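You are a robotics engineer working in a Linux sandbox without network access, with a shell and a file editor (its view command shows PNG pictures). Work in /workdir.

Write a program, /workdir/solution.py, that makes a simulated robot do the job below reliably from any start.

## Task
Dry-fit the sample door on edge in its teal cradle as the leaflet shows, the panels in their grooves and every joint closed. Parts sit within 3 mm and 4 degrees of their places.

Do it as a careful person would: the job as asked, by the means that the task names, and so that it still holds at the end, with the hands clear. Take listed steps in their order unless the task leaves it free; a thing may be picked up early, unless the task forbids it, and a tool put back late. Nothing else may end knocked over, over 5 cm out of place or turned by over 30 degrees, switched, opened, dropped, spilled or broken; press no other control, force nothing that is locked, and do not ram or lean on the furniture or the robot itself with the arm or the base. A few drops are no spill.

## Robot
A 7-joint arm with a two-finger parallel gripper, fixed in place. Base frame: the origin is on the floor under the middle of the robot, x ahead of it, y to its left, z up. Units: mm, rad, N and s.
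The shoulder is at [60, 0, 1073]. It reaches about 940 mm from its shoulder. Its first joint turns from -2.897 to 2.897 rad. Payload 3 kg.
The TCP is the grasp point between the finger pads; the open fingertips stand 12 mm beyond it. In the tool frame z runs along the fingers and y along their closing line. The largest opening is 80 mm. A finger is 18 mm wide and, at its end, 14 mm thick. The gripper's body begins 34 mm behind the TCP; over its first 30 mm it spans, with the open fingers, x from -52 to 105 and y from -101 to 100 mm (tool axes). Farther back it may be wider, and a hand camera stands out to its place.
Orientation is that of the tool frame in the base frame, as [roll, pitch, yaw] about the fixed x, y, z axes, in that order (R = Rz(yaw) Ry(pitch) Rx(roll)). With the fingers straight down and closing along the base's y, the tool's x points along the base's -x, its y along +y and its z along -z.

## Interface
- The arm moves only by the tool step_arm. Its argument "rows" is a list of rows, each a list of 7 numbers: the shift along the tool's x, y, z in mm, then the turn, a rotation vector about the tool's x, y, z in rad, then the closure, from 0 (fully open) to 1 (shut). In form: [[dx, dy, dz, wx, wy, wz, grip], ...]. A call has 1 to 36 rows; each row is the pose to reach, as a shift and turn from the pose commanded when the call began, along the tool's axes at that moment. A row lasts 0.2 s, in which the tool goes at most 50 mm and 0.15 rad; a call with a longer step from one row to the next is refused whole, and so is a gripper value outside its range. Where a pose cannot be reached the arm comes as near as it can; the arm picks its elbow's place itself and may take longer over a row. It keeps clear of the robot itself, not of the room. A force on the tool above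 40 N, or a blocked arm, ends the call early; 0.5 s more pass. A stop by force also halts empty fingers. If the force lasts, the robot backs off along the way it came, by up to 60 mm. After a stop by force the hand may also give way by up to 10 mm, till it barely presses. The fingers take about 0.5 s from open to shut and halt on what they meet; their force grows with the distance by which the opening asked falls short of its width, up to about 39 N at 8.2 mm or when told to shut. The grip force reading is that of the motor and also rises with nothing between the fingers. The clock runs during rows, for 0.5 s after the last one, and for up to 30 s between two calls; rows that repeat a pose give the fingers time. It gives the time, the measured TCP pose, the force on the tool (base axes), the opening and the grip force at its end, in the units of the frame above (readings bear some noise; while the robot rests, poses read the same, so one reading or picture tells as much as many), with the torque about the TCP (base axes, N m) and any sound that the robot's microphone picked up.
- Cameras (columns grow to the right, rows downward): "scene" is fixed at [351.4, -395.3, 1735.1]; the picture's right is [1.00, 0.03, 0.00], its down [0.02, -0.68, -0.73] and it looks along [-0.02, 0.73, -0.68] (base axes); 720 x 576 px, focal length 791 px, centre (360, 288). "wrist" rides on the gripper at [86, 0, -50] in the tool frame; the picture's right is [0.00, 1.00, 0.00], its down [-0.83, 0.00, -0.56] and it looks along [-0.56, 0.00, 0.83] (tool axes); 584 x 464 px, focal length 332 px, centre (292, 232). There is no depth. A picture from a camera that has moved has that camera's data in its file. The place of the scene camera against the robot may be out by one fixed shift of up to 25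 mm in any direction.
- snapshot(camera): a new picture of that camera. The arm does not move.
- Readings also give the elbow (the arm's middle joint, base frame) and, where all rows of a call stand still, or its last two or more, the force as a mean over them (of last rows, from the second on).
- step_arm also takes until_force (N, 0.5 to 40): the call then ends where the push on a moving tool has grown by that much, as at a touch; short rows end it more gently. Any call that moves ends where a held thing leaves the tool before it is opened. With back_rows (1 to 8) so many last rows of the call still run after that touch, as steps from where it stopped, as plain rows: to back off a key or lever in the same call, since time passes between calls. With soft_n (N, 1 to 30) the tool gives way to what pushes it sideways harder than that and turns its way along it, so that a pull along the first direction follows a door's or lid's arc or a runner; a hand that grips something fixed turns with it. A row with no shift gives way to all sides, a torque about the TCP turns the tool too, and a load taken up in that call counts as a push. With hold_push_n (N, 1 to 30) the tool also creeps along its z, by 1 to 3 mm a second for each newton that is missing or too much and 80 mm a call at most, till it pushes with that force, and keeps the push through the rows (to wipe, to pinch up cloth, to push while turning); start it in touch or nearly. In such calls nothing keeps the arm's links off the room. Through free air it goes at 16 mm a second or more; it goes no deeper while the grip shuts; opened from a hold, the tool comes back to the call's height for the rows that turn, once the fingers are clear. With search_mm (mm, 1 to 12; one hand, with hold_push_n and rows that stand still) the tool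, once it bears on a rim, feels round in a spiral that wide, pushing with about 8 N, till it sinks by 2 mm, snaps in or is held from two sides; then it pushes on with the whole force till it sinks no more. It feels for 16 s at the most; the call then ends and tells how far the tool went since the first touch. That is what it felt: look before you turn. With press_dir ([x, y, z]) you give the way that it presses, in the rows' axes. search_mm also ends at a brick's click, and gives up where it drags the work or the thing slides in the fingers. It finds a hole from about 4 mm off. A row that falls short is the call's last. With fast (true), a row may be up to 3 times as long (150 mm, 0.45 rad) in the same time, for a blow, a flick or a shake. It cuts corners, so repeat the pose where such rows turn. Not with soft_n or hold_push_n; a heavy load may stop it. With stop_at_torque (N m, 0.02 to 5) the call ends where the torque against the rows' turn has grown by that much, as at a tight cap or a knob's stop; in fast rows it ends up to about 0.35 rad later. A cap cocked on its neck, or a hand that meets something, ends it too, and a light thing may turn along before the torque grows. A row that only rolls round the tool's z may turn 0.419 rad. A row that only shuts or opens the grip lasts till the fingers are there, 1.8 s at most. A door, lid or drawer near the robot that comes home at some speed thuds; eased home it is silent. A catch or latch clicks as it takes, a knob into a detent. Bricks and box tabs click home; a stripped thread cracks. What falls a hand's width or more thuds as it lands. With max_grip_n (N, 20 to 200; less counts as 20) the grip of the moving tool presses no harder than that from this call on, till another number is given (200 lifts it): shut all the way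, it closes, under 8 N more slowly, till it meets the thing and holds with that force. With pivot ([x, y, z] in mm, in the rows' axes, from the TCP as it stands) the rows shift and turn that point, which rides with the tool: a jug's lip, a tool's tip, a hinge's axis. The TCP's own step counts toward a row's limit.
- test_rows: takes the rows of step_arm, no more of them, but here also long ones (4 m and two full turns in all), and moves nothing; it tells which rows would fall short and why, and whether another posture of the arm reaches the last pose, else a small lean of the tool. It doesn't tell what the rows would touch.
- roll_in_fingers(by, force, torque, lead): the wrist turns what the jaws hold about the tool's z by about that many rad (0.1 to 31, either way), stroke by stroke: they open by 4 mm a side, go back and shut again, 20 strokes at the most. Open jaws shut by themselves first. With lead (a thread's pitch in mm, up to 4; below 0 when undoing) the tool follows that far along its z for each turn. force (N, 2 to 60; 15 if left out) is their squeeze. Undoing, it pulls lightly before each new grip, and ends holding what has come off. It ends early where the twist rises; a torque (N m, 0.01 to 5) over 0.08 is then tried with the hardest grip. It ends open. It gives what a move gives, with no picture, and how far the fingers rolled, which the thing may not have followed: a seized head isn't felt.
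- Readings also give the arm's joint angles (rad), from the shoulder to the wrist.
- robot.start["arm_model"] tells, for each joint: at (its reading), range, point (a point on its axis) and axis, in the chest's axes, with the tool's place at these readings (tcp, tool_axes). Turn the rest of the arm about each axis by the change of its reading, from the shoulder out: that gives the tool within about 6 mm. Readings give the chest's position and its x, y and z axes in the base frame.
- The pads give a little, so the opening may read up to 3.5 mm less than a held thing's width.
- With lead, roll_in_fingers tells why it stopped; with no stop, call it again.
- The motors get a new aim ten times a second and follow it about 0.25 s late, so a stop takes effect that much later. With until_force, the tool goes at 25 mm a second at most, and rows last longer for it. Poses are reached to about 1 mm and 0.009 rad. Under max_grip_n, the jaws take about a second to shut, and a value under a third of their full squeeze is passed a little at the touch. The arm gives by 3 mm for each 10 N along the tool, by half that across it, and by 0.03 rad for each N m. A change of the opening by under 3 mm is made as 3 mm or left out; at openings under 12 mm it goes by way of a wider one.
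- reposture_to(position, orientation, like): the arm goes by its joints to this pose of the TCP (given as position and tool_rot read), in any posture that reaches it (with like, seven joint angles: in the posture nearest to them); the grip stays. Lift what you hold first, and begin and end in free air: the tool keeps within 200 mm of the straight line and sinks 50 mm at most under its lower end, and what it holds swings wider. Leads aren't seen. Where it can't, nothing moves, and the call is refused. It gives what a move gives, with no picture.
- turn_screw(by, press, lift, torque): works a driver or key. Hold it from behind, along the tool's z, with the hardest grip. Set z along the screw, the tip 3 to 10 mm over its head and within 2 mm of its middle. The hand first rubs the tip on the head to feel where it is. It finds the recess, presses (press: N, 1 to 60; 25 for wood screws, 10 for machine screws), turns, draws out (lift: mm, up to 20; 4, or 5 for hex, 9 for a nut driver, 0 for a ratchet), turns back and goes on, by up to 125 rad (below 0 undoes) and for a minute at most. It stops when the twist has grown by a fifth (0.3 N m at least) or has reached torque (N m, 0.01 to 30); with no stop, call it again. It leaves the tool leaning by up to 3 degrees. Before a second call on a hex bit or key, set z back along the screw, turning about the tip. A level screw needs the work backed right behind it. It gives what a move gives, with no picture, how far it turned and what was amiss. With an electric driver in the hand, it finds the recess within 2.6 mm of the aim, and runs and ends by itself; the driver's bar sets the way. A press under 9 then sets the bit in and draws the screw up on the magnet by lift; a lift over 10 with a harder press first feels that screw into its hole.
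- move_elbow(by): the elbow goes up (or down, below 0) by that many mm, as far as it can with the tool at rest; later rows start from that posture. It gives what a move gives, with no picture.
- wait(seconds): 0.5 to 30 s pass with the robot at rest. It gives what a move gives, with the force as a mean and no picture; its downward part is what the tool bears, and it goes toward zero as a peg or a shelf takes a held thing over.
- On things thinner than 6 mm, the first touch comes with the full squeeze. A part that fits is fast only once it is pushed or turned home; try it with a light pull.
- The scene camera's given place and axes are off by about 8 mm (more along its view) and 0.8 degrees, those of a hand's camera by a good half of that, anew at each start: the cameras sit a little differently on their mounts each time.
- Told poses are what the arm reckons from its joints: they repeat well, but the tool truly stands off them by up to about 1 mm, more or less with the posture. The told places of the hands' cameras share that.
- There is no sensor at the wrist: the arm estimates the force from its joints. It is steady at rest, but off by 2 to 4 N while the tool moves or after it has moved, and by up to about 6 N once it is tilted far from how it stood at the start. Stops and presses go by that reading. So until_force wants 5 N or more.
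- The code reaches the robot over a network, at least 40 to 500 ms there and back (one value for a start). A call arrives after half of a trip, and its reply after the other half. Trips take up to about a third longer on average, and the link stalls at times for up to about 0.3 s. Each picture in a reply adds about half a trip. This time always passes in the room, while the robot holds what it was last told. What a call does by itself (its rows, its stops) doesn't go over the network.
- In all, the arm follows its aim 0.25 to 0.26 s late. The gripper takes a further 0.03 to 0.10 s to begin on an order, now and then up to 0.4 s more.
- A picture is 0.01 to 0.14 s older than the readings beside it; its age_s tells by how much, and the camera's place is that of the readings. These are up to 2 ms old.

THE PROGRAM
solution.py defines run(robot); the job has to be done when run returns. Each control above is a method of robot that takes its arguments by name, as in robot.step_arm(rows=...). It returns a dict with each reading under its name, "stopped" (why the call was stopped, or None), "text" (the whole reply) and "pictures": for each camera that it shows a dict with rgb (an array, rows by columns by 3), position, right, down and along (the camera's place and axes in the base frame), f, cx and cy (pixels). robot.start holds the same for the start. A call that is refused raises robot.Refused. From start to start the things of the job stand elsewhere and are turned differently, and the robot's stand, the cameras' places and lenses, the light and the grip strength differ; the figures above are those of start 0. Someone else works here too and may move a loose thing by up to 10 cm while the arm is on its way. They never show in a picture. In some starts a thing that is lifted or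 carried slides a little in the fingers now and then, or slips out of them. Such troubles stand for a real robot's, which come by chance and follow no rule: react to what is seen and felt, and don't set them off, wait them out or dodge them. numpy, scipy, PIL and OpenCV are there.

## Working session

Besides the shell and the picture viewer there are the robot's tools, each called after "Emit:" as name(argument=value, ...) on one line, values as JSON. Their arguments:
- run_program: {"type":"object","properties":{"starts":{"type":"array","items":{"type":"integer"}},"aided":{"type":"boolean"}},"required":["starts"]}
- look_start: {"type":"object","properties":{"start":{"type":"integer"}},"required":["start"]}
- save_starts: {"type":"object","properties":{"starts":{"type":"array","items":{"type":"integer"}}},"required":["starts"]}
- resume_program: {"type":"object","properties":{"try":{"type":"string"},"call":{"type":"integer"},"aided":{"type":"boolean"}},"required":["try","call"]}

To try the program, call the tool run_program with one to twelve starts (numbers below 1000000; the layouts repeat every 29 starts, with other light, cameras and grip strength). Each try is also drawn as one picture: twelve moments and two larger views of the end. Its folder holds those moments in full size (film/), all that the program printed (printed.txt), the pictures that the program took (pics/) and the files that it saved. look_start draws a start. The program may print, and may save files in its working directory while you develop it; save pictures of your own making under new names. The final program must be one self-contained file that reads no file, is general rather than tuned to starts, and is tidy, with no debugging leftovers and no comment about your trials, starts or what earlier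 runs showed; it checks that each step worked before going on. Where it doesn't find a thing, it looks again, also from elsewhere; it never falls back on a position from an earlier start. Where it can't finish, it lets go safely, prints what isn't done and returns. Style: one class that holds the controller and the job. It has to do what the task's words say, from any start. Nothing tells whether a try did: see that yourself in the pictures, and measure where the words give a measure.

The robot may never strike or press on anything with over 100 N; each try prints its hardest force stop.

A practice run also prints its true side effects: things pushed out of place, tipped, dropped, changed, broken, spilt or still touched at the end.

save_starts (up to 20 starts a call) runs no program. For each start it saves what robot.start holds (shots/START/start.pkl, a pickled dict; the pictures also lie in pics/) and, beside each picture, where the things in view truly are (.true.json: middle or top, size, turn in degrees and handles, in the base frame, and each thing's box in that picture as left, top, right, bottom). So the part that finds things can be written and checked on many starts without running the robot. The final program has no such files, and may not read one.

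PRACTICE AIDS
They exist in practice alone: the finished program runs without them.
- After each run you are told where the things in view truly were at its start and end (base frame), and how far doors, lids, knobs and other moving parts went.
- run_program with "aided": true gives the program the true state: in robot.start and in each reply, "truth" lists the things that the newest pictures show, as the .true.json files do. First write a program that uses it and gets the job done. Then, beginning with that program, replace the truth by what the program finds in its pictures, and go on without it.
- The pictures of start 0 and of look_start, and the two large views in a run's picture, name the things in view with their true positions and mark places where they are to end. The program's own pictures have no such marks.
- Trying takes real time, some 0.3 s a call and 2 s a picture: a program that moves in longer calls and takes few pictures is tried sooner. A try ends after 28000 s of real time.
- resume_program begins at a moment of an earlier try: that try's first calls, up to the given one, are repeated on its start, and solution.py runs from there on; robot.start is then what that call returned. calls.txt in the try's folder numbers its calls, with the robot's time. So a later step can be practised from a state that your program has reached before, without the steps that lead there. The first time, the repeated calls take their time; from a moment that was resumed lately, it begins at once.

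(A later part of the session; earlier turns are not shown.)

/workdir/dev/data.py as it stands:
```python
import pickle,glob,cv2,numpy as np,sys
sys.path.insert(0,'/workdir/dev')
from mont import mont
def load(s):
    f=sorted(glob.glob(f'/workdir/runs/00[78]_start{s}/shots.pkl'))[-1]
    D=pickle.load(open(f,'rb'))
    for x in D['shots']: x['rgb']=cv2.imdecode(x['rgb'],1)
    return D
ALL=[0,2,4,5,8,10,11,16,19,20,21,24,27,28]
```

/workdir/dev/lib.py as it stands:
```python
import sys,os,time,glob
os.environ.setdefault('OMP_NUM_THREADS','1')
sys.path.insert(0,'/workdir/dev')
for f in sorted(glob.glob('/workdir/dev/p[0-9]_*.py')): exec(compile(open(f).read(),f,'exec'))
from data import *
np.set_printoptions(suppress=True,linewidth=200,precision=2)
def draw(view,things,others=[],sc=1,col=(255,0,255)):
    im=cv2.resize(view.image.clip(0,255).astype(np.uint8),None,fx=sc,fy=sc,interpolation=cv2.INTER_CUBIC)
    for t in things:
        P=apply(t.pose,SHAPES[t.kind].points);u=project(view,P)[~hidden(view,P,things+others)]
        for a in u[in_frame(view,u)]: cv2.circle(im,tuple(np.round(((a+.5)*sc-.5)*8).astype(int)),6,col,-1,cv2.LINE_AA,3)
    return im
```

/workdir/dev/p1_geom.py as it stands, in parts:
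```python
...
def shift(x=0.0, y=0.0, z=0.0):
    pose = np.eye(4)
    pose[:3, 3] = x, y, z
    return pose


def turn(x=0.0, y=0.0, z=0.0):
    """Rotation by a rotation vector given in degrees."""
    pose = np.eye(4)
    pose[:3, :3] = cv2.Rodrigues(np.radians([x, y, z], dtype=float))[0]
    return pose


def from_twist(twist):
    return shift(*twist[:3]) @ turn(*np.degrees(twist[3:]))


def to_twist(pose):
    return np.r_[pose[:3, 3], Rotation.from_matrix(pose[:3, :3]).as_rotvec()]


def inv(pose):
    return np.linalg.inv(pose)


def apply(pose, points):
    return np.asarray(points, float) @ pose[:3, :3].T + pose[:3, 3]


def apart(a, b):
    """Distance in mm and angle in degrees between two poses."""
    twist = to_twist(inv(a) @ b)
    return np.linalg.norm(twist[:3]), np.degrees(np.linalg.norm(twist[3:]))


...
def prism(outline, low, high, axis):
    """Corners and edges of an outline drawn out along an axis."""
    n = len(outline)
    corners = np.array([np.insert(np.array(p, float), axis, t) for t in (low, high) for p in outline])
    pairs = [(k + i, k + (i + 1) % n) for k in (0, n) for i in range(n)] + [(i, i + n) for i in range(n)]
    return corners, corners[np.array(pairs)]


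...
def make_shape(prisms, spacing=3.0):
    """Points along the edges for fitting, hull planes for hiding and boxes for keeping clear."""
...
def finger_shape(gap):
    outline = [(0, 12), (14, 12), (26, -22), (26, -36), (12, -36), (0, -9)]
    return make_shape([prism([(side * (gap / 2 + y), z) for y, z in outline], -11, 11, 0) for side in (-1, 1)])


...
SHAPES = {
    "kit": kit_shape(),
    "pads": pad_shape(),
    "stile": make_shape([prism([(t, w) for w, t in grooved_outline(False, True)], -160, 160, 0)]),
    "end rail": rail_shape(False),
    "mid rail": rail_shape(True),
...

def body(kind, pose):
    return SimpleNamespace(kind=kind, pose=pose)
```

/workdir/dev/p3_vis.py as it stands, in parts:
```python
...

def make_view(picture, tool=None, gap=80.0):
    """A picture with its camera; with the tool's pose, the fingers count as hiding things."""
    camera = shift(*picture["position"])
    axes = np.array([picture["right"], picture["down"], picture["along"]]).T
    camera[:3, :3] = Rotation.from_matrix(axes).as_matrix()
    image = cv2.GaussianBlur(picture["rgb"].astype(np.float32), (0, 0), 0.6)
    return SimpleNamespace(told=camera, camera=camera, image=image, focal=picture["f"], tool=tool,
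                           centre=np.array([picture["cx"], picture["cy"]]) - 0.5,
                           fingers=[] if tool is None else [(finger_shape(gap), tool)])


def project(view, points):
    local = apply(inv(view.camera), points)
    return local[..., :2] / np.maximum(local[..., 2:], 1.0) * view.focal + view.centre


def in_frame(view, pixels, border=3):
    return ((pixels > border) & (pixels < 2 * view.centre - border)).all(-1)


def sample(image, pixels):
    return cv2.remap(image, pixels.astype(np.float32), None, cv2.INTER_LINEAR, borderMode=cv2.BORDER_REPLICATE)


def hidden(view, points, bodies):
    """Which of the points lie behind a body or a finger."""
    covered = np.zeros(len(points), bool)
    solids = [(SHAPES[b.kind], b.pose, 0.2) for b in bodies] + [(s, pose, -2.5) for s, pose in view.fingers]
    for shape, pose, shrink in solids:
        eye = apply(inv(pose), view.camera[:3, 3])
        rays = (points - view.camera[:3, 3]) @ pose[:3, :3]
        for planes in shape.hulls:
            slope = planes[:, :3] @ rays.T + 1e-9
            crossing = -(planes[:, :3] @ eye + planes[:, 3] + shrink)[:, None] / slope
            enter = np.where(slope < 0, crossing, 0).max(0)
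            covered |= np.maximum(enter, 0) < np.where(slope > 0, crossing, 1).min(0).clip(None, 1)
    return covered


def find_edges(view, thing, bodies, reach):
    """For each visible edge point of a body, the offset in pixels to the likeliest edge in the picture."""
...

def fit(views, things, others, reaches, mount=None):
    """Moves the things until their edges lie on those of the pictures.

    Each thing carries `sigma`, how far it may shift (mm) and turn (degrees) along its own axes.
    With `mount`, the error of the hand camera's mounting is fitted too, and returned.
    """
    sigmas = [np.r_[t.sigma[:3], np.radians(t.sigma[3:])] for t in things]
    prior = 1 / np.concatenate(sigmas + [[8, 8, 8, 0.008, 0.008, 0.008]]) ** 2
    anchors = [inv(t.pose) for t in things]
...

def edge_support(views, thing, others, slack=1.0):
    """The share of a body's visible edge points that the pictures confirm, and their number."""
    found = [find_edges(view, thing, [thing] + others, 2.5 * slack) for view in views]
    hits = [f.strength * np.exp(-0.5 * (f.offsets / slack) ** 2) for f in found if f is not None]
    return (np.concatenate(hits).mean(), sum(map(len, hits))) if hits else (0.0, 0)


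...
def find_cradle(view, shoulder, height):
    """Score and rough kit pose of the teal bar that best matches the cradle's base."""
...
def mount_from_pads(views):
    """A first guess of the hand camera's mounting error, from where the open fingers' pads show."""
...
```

View /workdir/v/m.png

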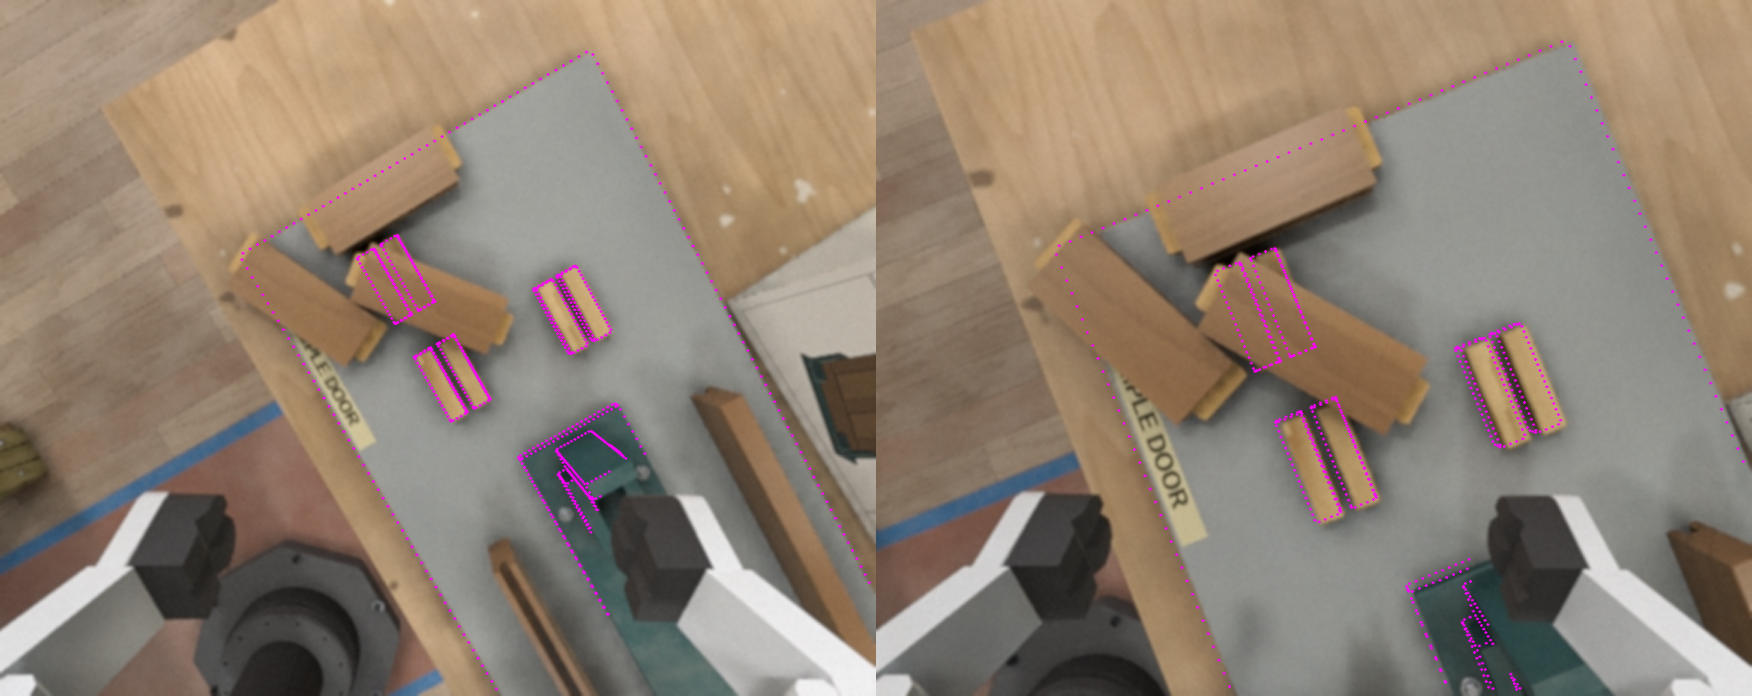

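```bash
cd /workdir; python3 - <<'E'
s=open('dev/p3_vis.py').read()
a=s.index('def fit(');b=s.index('def edge_support')
s=s[:a]+'''def fit(views, things, others, reaches, settle=False, mounting=False):
    """Moves the things until their edges lie on those of the pictures.

    Each thing carries `sigma`, how far it may shift (mm) and turn (degrees) along its own axes.
    With `settle` each view's `error` (of the told arm pose) is fitted too, with `mounting` their common `mount`.
    """
    sigma = np.array([t.sigma for t in things] + [ARM_SIGMA if settle else FIXED] * len(views)
                     + [MOUNT_SIGMA if mounting else FIXED], float)
    sigma[:, 3:] = np.radians(sigma[:, 3:])
    prior = 1 / sigma.ravel() ** 2
    anchors = [inv(t.pose) for t in things]
    for reach in reaches:
        rows, matches = [], []
        for k, view in enumerate(views):
            for i, thing in enumerate(things + [body("pads", true_tool(view))] * mounting):
                found = find_edges(view, thing, things + others, reach)
                if found is None:
                    continue
                local = apply(inv(view.camera), found.points)
                pull = np.c_[found.normals, -(found.normals * local[:, :2]).sum(1) / local[:, 2]]
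                pull *= view.focal / local[:, 2:]
                jac = np.zeros((len(pull), len(sigma), 6))
                jac[:, -1] = -np.c_[pull, np.cross(local, pull)]
                if i < len(things):
                    pull = pull @ view.camera[:3, :3].T @ thing.pose[:3, :3]
                    jac[:, i] = np.c_[pull, np.cross(apply(inv(thing.pose), found.points), pull)]
                    jac[:, len(things) + k] = jac[:, -1]
                rows.append(jac.reshape(len(pull), -1))
                matches.append((found.offsets, found.strength))
        if not rows:
            return
        jac, (offsets, strength) = np.concatenate(rows), np.hstack(matches)
        drift = np.concatenate([to_twist(a @ t.pose) for a, t in zip(anchors, things)]
                               + [to_twist(v.error) * settle for v in views] + [to_twist(views[0].mount) * mounting])
        step = np.zeros(len(prior))
        for scale in np.array([0.6, 0.4, 0.3, 0.25]) * reach:
            weights = 0.1 * strength / (1 + ((offsets - jac @ step) / scale) ** 2) / min(scale, 0.6) ** 2
            step = np.linalg.solve(jac.T * weights @ jac + np.diag(prior), jac.T @ (weights * offsets) - prior * drift)
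        changes = [from_twist(twist) for twist in step.reshape(-1, 6)]
        for thing, change in zip(things, changes):
            thing.pose = thing.pose @ change
        for view, change in zip(views, changes[len(things):]):
            if settle or mounting:
                view.error, view.mount = view.error @ change, view.mount @ changes[-1]
                view.camera = view.told @ view.error @ view.mount


'''+s[b:]
a=s.index('def make_view');b=s.index('def project')
s=s[:a]+'''FIXED = [1e-3] * 6
ARM_SIGMA = [0.7, 0.7, 0.7, 0.1, 0.1, 0.1]
MOUNT_SIGMA = [8, 8, 8, 0.45, 0.45, 0.45]


def make_view(picture, frame, tool=None, gap=80.0, mount=np.eye(4)):
    """A picture with its camera, in the given frame; with the tool's pose, the fingers count as hiding things."""
    told = shift(*picture["position"])
    axes = np.array([picture["right"], picture["down"], picture["along"]]).T
    told[:3, :3] = Rotation.from_matrix(axes).as_matrix()
    told = inv(frame) @ told
    return SimpleNamespace(
        image=cv2.GaussianBlur(picture["rgb"].astype(np.float32), (0, 0), 0.6), focal=picture["f"],
        centre=np.array([picture["cx"], picture["cy"]]) - 0.5, told=told, error=np.eye(4), mount=mount,
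        camera=told @ mount, tool=tool, fingers=None if tool is None else finger_shape(gap))


def true_tool(view):
    return view.told @ view.error @ inv(view.told) @ view.tool


'''+s[b:]
s=s.replace('''    solids = [(SHAPES[b.kind], b.pose, 0.2) for b in bodies] + [(s, pose, -2.5) for s, pose in view.fingers]
''','''    solids = [(SHAPES[b.kind], b.pose, 0.2) for b in bodies]
    if view.fingers:
        solids.append((view.fingers, true_tool(view), -1.5))
''')
s=s.replace('''things + [body("pads", true_tool(view))] * mounting):''','''things + ([body("pads", true_tool(view))] if mounting else [])):''')
open('dev/p3_vis.py','w').write(s)
s=open('dev/p1_geom.py').read()
s=s.replace('''def body(kind, pose):
    return SimpleNamespace(kind=kind, pose=pose)''','''def body(kind, pose, sigma=None):
    return SimpleNamespace(kind=kind, pose=pose, sigma=sigma)''')
s=s.replace('''    outline = [(0, 12), (14, 12), (26, -22), (26, -36), (12, -36), (0, -9)]
    return make_shape([prism([(side * (gap / 2 + y), z) for y, z in outline], -11, 11, 0) for side in (-1, 1)])''','''    outlines = ([(0, 11), (14, 11), (14, -6), (0, -6)], [(8, -6), (15, -3), (26, -22), (26, -36), (18, -36), (18, -22)])
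    return make_shape([prism([(side * (gap / 2 + y), z) for y, z in outline], -9.5, 9.5, 0)
                       for side in (-1, 1) for outline in outlines])''')
open('dev/p1_geom.py','w').write(s)
E
cat >> dev/lib.py <<'E'
KIT=body('kit',np.eye(4),FIXED)
def calib(D):
    V=[make_view(x,np.eye(4),x['tool']) for x in D['shots'][:5]]
    m=mount_from_pads(V)
    V=[make_view(x,np.eye(4),x['tool'],80,m) for x in D['shots'][:5]]
    sc,k=find_cradle(V[0],[60,0],732)
    kit=body('kit',k,[20,20,10,.01,.01,3])
    fit(V[:1],[kit],[],[10,7,5,3]);fit(V,[kit],[],[12,9,6])
    fit(V,[kit],[],[6,5,4,3,2,1.5,1.5],True,True)
    W=[make_view(x,kit.pose,inv(kit.pose)@x['tool'],80,V[0].mount) for x in D['shots']]
    for w in W: fit([w],[body('kit',np.eye(4),FIXED)],[],[5,3,2,1.5],True)
    return kit.pose,W
def truth(D,kit):
    out=[]
    for x in D['truth']:
        if x['name'] in('door stile','end rail','mid rail','door panel'):
            out.append((x['name'],apply(inv(kit),x['centre']),(x['yaw']-np.degrees(np.arctan2(kit[1,0],kit[0,0]))+180)%360-180,x['tilt']))
    return out
E
cat > /tmp/c.py <<'E'
import sys; sys.path.insert(0,'dev')
from lib import *
C={}
def col(v,P,others):
    u=project(v,P);k=in_frame(v,u)&~hidden(v,P,others)
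    return sample(v.image,u[k][None])[0] if k.any() else np.zeros((0,3))
rng=np.random.default_rng(0)
for s in ALL:
    D=load(s);k,W=calib(D);e=to_twist(inv(D['kit'])@k)
    print(s,e[:3],np.degrees(e[5]).round(2),'view err',np.array([apart(w.error,np.eye(4))[0] for w in W]),np.max([apart(w.error,np.eye(4))[1] for w in W]).round(2),round(edge_support(W[:1],body('pads',true_tool(W[0])),[])[0],2),end=' ')
    B=[KIT]
    for n,p,a,t in truth(D,k):
        if 'rail' in n: B.append(body('rail',shift(*p)@turn(z=a)@turn(x=90)))
        else: B.append(body(n[5:],shift(*p)@turn(z=a)))
    g=[]
    for v in W:
        board=np.median(col(v,np.c_[rng.uniform(-430,430,800),rng.uniform(-150,150,800),np.zeros(800)+.3],B),0);g.append(board.mean())
        def add(n,P): C.setdefault(n,[]).append(np.log((col(v,P,B)+4)/(board+4)))
        for b in B[1:]:
            if b.kind=='rail':
                add('rail',apply(b.pose,np.c_[rng.uniform(-17,17,100),np.full(100,9.8),rng.uniform(-48,48,100)]))
                add('tenon',apply(b.pose,np.c_[rng.uniform(-9,9,20),np.full(20,3.2),rng.uniform(58,61,20)*rng.choice([-1,1],20)]))
            if b.kind=='stile': add('stile',apply(b.pose,np.c_[rng.uniform(-150,150,100),rng.choice([-9.8,9.8],100),rng.uniform(-18,18,100)]))
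        add('table',np.c_[rng.uniform(-500,500,300),rng.uniform(-205,-165,300),np.full(300,-12)])
        add('table',np.c_[rng.uniform(-520,-450,100),rng.uniform(-200,200,100),np.full(100,-12)])
        add('holder',np.c_[rng.uniform(-295,-245,50),rng.uniform(-75,-66,50),np.full(50,11.3)])
        add('floor',np.c_[rng.uniform(-500,500,300),rng.uniform(-330,-240,300),np.full(300,-12)])
        add('board',np.c_[rng.uniform(-430,430,300),rng.uniform(-150,150,300),np.zeros(300)+.3])
    print(np.round([min(g),max(g)]))
im=np.zeros((500,1000,3),np.uint8)
for n,c in dict(floor=(120,120,120),board=(255,255,255),table=(0,200,255),holder=(255,255,0),tenon=(0,255,0),stile=(255,0,255),rail=(255,0,0)).items():
    L=np.concatenate(C[n]);L=L[rng.permutation(len(L))[:4000]];rg=L[:,0]-L[:,1];gb=L[:,1]-L[:,2];br=L[:,1]
    print(n,np.percentile(rg,[3,50,97]),np.percentile(gb,[3,50,97]),np.percentile(br,[3,50,97]))
    for x,y in list(zip(50+rg*700,450-gb*500))+list(zip(550+rg*700,150-br*250)):
        if 0<x<1000 and 0<y<500: im[int(y),int(x)]=c
cv2.imwrite('v/m.png',im[:,:,::-1])
E
python3 /tmp/c.py
```

```text
0 [-0.35 -0.08 -0.45] -0.06 view err [0.67 0.57 0.51 0.6  0.42 0.62 0.33 0.69 0.62 0.57 0.27] 0.1 0.54 [117. 157.]
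2 [-0.66  0.33 -0.3 ] -0.03 view err [0.67 0.49 0.15 0.32 0.85 0.3  0.38 0.52 0.45 0.38 0.49] 0.1 0.44 [155. 184.]
4 [-0.27  0.61 -0.29] 0.06 view err [0.48 0.46 0.38 0.25 0.59 0.37 0.21 0.52 0.24 0.24 0.59] 0.09 0.55 [161. 207.]
5 [-0.17  0.54 -0.71] 0.04 view err [0.84 0.25 0.5  0.25 0.67 0.64 0.18 1.21 0.6  1.14 0.75] 0.14 0.97 [128. 153.]
8 [ 0.14  0.18 -0.75] -0.03 view err [0.34 0.26 0.28 0.18 0.59 0.15 0.42 0.43 0.34 0.74 0.24] 0.12 0.83 [122. 162.]
10 [ 0.56  0.64 -0.41] -0.0 view err [0.54 0.42 0.45 0.43 0.59 0.13 0.25 0.12 0.38 0.35 0.51] 0.08 0.26 [140. 187.]
11 [ 0.04  0.13 -0.  ] 0.04 view err [0.63 0.36 0.36 0.55 0.32 0.32 0.2  0.03 0.7  0.42 0.53] 0.07 0.59 [136. 171.]
16 [0.05 0.17 0.33] -0.07 view err [0.47 0.37 0.26 0.5  0.47 0.61 0.19 0.57 0.27 0.43 0.38] 0.09 0.92 [113. 163.]
19 [-0.05  0.43 -0.53] 0.06 view err [0.47 0.24 0.31 0.23 0.52 0.86 0.34 0.15 0.23 0.38 0.68] 0.13 0.9 [162. 200.]
20 [-0.26  1.42  0.19] 0.01 view err [0.41 0.43 0.17 0.08 0.68 0.41 0.15 0.41 0.27 0.74 0.45] 0.09 0.87 [176. 209.]
21 [ 0.44  0.6  -0.14] 0.04 view err [0.65 0.58 0.36 0.4  0.53 0.57 0.14 0.37 0.1  0.78 0.2 ] 0.08 0.33 [137. 160.]
24 [ 0.44 -0.57 -1.27] 0.01 view err [0.61 0.28 0.71 0.55 0.36 1.44 0.72 1.87 0.86 1.73 0.85] 0.21 0.74 [114. 147.]
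27 [ 0.73 -0.25  0.41] -0.08 view err [0.53 0.33 0.45 0.19 0.54 0.76 0.43 0.32 0.44 0.5  0.28] 0.1 0.64 [129. 155.]
28 [ 0.84 -0.68 -0.47] -0.06 view err [0.33 0.2  0.37 0.26 0.56 0.29 0.22 0.34 0.42 0.4  0.15] 0.09 0.74 [143. 177.]
floor [-0.21  0.13  0.31] [-0.22  0.11  0.14] [-1.45 -0.28  0.07]
board [-0.02 -0.    0.07] [-0.02 -0.    0.08] [-0.49 -0.    0.17]
table [0.12 0.17 0.24] [0.12 0.2  0.26] [-0.56 -0.    0.2 ]
holder [0.14 0.2  0.25] [0.28 0.33 0.41] [-0.14  0.06  0.2 ]
tenon [0.15 0.23 0.27] [0.14 0.4  0.48] [-0.57 -0.08  0.11]
stile [0.09 0.21 0.28] [0.08 0.22 0.33] [-1.03 -0.67 -0.29]
rail [0.17 0.26 0.3 ] [0.14 0.31 0.37] [-0.44 -0.23  0.01]
```

View /workdir/v/m.png

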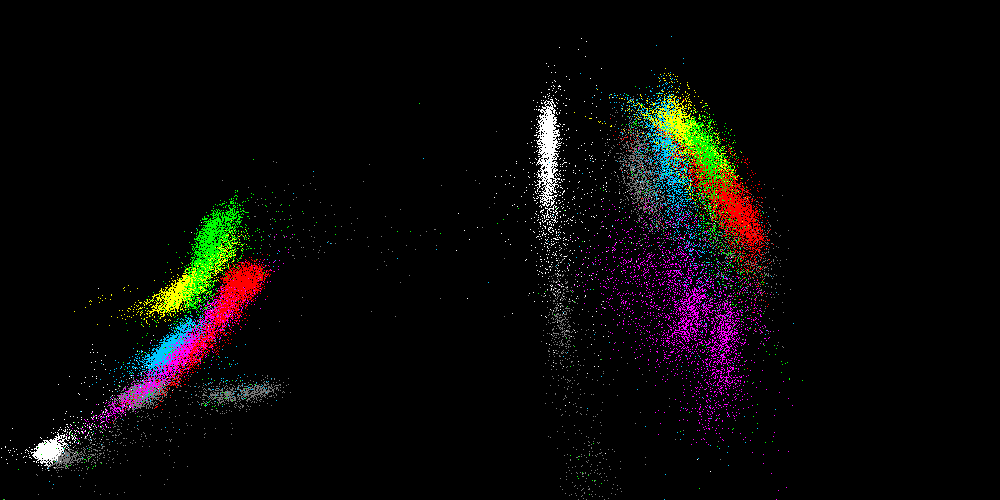

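```bash
cd /workdir; ls; ls dev; cat dev/p1_geom.py; cat dev/p2_arm.py
```

```text
dev
pics
runs
shots
solution.py
start0
tools_truth.py
v
base.py
collect.py
data.py
ex1.py
ex2.py
kin.py
lib.py
meas.py
meas2.py
mont.py
p1_geom.py
p2_arm.py
p3_vis.py
"""Dry-fits the sample door in its cradle, in the order of the leaflet.

Poses are 4x4 matrices in mm. The kit frame has its origin on the board under the middle of the
cradle, x along the door (to the right, seen from the robot), y away from the robot and z up.
The frames of the parts lie as the kit frame does when the part stands in the door.
"""
from itertools import product
from types import SimpleNamespace

import cv2
import numpy as np
from scipy.spatial import ConvexHull
from scipy.spatial.transform import Rotation


# ---------------------------------------------------------------- poses

def shift(x=0.0, y=0.0, z=0.0):
    pose = np.eye(4)
    pose[:3, 3] = x, y, z
    return pose


def turn(x=0.0, y=0.0, z=0.0):
    """Rotation by a rotation vector given in degrees."""
    pose = np.eye(4)
    pose[:3, :3] = cv2.Rodrigues(np.radians([x, y, z], dtype=float))[0]
    return pose


def from_twist(twist):
    return shift(*twist[:3]) @ turn(*np.degrees(twist[3:]))


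def to_twist(pose):
    return np.r_[pose[:3, 3], Rotation.from_matrix(pose[:3, :3]).as_rotvec()]


def inv(pose):
    return np.linalg.inv(pose)


def apply(pose, points):
    return np.asarray(points, float) @ pose[:3, :3].T + pose[:3, 3]


def apart(a, b):
    """Distance in mm and angle in degrees between two poses."""
    twist = to_twist(inv(a) @ b)
    return np.linalg.norm(twist[:3]), np.degrees(np.linalg.norm(twist[3:]))


# ---------------------------------------------------------------- shapes

def prism(outline, low, high, axis):
    """Corners and edges of an outline drawn out along an axis."""
    n = len(outline)
    corners = np.array([np.insert(np.array(p, float), axis, t) for t in (low, high) for p in outline])
    pairs = [(k + i, k + (i + 1) % n) for k in (0, n) for i in range(n)] + [(i, i + n) for i in range(n)]
    return corners, corners[np.array(pairs)]


def block(x0, x1, y0, y1, z0, z1):
    return prism([(y0, z0), (y1, z0), (y1, z1), (y0, z1)], x0, x1, 0)


def make_shape(prisms, spacing=3.0):
    """Points along the edges for fitting, hull planes for hiding and boxes for keeping clear."""
    points, directions, numbers = [], [], []
    for number, (a, b) in enumerate(np.concatenate([edges for _, edges in prisms])):
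        length = np.linalg.norm(b - a)
        n = int(min(length / spacing, 12 + length / (3 * spacing)))
        points += [a + (b - a) * (i + 0.5) / n for i in range(n)]
        directions += [(b - a) / length] * n
        numbers += [number] * n
    bounds = np.array([(corners.min(0), corners.max(0)) for corners, _ in prisms])
    return SimpleNamespace(
        points=np.array(points), directions=np.array(directions), numbers=np.array(numbers),
        hulls=[np.unique(ConvexHull(corners).equations.round(5), axis=0) for corners, _ in prisms],
        box_poses=np.array([shift(*middle) for middle in bounds.mean(1)]),
        box_halves=(bounds[:, 1] - bounds[:, 0]) / 2)


def grooved_outline(low_groove, high_groove):
    """Section (width, thickness) of a stile or rail."""
    plain = [(22.5, -9.5), (22.5, 9.5)]
    grooved = [(22.5, -9.5), (22.5, -4.45), (12.5, -3.3), (12.5, 3.3), (22.5, 4.45), (22.5, 9.5)]
    return (grooved if high_groove else plain) + [(-w, -t) for w, t in (grooved if low_groove else plain)]


def rail_shape(two_grooves):
    tenons = [prism([(-3.2, end * 55), (3.2, end * 55), (1.9, end * 64), (-1.9, end * 64)],
                    -12.5 if two_grooves else -22.5, 12.5, 0) for end in (-1, 1)]
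    return make_shape([prism(grooved_outline(two_grooves, True), -55, 55, 2)] + tenons)


def slot(x, y, half_length, height):
    return [block(x - half_length, x + half_length, y + side * 3.3, y + side * 18, 0, height) for side in (-1, 1)]


def kit_shape():
    prisms = [block(-440, 440, -160, 160, -12, 0), block(-185, 185, -45, 45, 0, CRADLE_FLOOR)]
    for end in (-1, 1):
        prisms.append(prism([(end * 160.6, CRADLE_FLOOR), (end * 178, CRADLE_FLOOR), (end * 178, 90),
                             (end * 166.6, 90), (end * 160.6, 69)], -16, 16, 1))
        for side in (-1, 1):
            prisms.append(prism([(side * 10.2, CRADLE_FLOOR), (side * 24, CRADLE_FLOOR), (side * 24, 34),
                                 (side * 13, 34)], end * 95, end * 160, 0))
    for x, y in RAIL_HOLDERS:
        prisms += slot(x, y, 29.6, HOLDER_HEIGHT)
    for x, y in PANEL_STANDS:
        prisms += slot(x, y, 49.3, 33)
    return make_shape(prisms)


def finger_shape(gap):
    outlines = ([(0, 11), (14, 11), (14, -6), (0, -6)], [(8, -6), (15, -3), (26, -22), (26, -36), (18, -36), (18, -22)])
    return make_shape([prism([(side * (gap / 2 + y), z) for y, z in outline], -9.5, 9.5, 0)
                       for side in (-1, 1) for outline in outlines])


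def pad_shape():
    """The straight edges that the hand camera sees of the open fingers' dark pads."""
    right = np.array([[(8.65, 42, 9.5), (8.65, 48, 9.5)], [(8.65, 49.4, -4.6), (8.65, 49.4, 7.5)],
                      [(-8.65, 42, -5.65), (-8.65, 47.5, -5.65)], [(-7, 48.45, -5.65), (7, 48.45, -5.65)]])
    edges = np.concatenate([right, right * [1, -1, 1]])
    shape = make_shape([(edges.reshape(-1, 3), edges)], 0.6)
    shape.hulls = []
    return shape


CRADLE_FLOOR = 9.0
HOLDER_HEIGHT = 11.0
RAIL_HOLDERS = [(-270, -60), (-360, -60), (-270, 50)]
PANEL_STANDS = [(310, -60), (310, 50)]
SHAPES = {
    "kit": kit_shape(),
    "pads": pad_shape(),
    "stile": make_shape([prism([(t, w) for w, t in grooved_outline(False, True)], -160, 160, 0)]),
    "end rail": rail_shape(False),
    "mid rail": rail_shape(True),
    "rail": make_shape([block(-22.5, 22.5, -9.5, 9.5, -55, 55), block(-12.5, 12.5, -2.5, 2.5, -64, 64)]),
    "panel": make_shape([block(-55.2, 55.2, -3, 3, -64.5, 64.5)]),
}


def body(kind, pose, sigma=None):
    return SimpleNamespace(kind=kind, pose=pose, sigma=sigma)


# ---------------------------------------------------------------- kinematics

def arm_model(start):
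    model = start["arm_model"]
    chest = shift(*start["chest position"])
    chest[:3, :3] = np.array(start["chest axes"]).T
    tool = shift(*model["tcp"])
    tool[:3, :3] = Rotation.from_matrix(np.array(model["tool_axes"]).T).as_matrix()
    axes = np.array(model["axis"]) @ chest[:3, :3].T
    axes /= np.linalg.norm(axes, axis=1, keepdims=True)
    low, high = np.array(model["range"]).T
    return SimpleNamespace(at=np.array(model["at"]), low=low, high=high, points=apply(chest, model["point"]),
                           axes=axes, cross=np.array([np.cross(np.eye(3), a) for a in axes]), tool=chest @ tool)


def forward(arm, joints):
    """Tool poses, joint points and joint axes for rows of joint angles."""
    chain = np.tile(np.eye(4), (len(joints), 1, 1))
    points, axes = [], []
    for j, cross in enumerate(arm.cross):
        points.append(chain[:, :3, :3] @ arm.points[j] + chain[:, :3, 3])
        axes.append(chain[:, :3, :3] @ arm.axes[j])
        angle = (joints[:, j] - arm.at[j])[:, None, None]
        chain[:, :3, :3] = chain[:, :3, :3] @ (np.eye(3) + np.sin(angle) * cross + (1 - np.cos(angle)) * cross @ cross)
        chain[:, :3, 3] = points[-1] - chain[:, :3, :3] @ arm.points[j]
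    return chain @ arm.tool, np.stack(points, 1), np.stack(axes, 1)


def solve_joints(arm, poses, joints, steps=40, relax=0.3):
    """Damped least squares that also eases away from the joint limits; gives joints and which ones arrived."""
    for step in range(steps):
        tool, points, axes = forward(arm, joints)
        spin = Rotation.from_matrix(poses[..., :3, :3] @ tool[:, :3, :3].transpose(0, 2, 1)).as_rotvec()
        error = np.c_[(poses[..., :3, 3] - tool[:, :3, 3]) / 300, spin][..., None]
        jac_t = np.concatenate([np.cross(axes, tool[:, None, :3, 3] - points) / 300, axes], 2)
        jac = jac_t.transpose(0, 2, 1)
        ease = np.exp((arm.low - joints) / 0.25) - np.exp((joints - arm.high) / 0.25)
        ease[:, 2] -= 0.15 * joints[:, 2]
        ease[:, 4] -= 0.03 * joints[:, 4]
        ease = ease[..., None] * relax * (step < steps - 8)
        change = (jac_t @ np.linalg.solve(jac @ jac_t + 1e-3 * np.eye(6), error - jac @ ease) + ease)[..., 0]
        change /= np.maximum(1, np.abs(change).max(1, keepdims=True) / 0.4)
        joints = np.clip(joints + change, arm.low, arm.high)
    return joints, np.linalg.norm(error[..., 0], axis=1) < 0.002


def joint_room(arm, joints):
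    """The least distance to a joint limit or to the stretched elbow, in rad."""
    return np.minimum(np.minimum(joints - arm.low, arm.high - joints).min(-1), joints[..., 3] - 0.45)


def postures(arm, pose, near):
    """Elbow-up joint angles that reach the pose, the roomiest and closest to `near` first."""
    reach = pose[:3, 3] - arm.points[0]
    heading = np.arctan2(reach[1], reach[0])
    seeds = [near] + [[heading - 0.8 * swing, 0.5, swing, 1.8, 0.0, 0.8, roll]
                      for swing in (-0.8, 0.0, 0.8) for roll in (-2.6, -0.8, 1.0)]
    joints, arrived = solve_joints(arm, pose, np.array(seeds))
    room = joint_room(arm, joints)
    elbow_up = forward(arm, joints)[1][:, 3, 2] > arm.points[0][2] + 10
    cost = 0.06 * np.abs(joints - near).sum(1) - 2 * np.minimum(room, 0.45) + 0.1 * np.abs(joints[:, 4])
    return [joints[i] for i in np.argsort(cost) if arrived[i] and elbow_up[i] and room[i] > 0.12]
```

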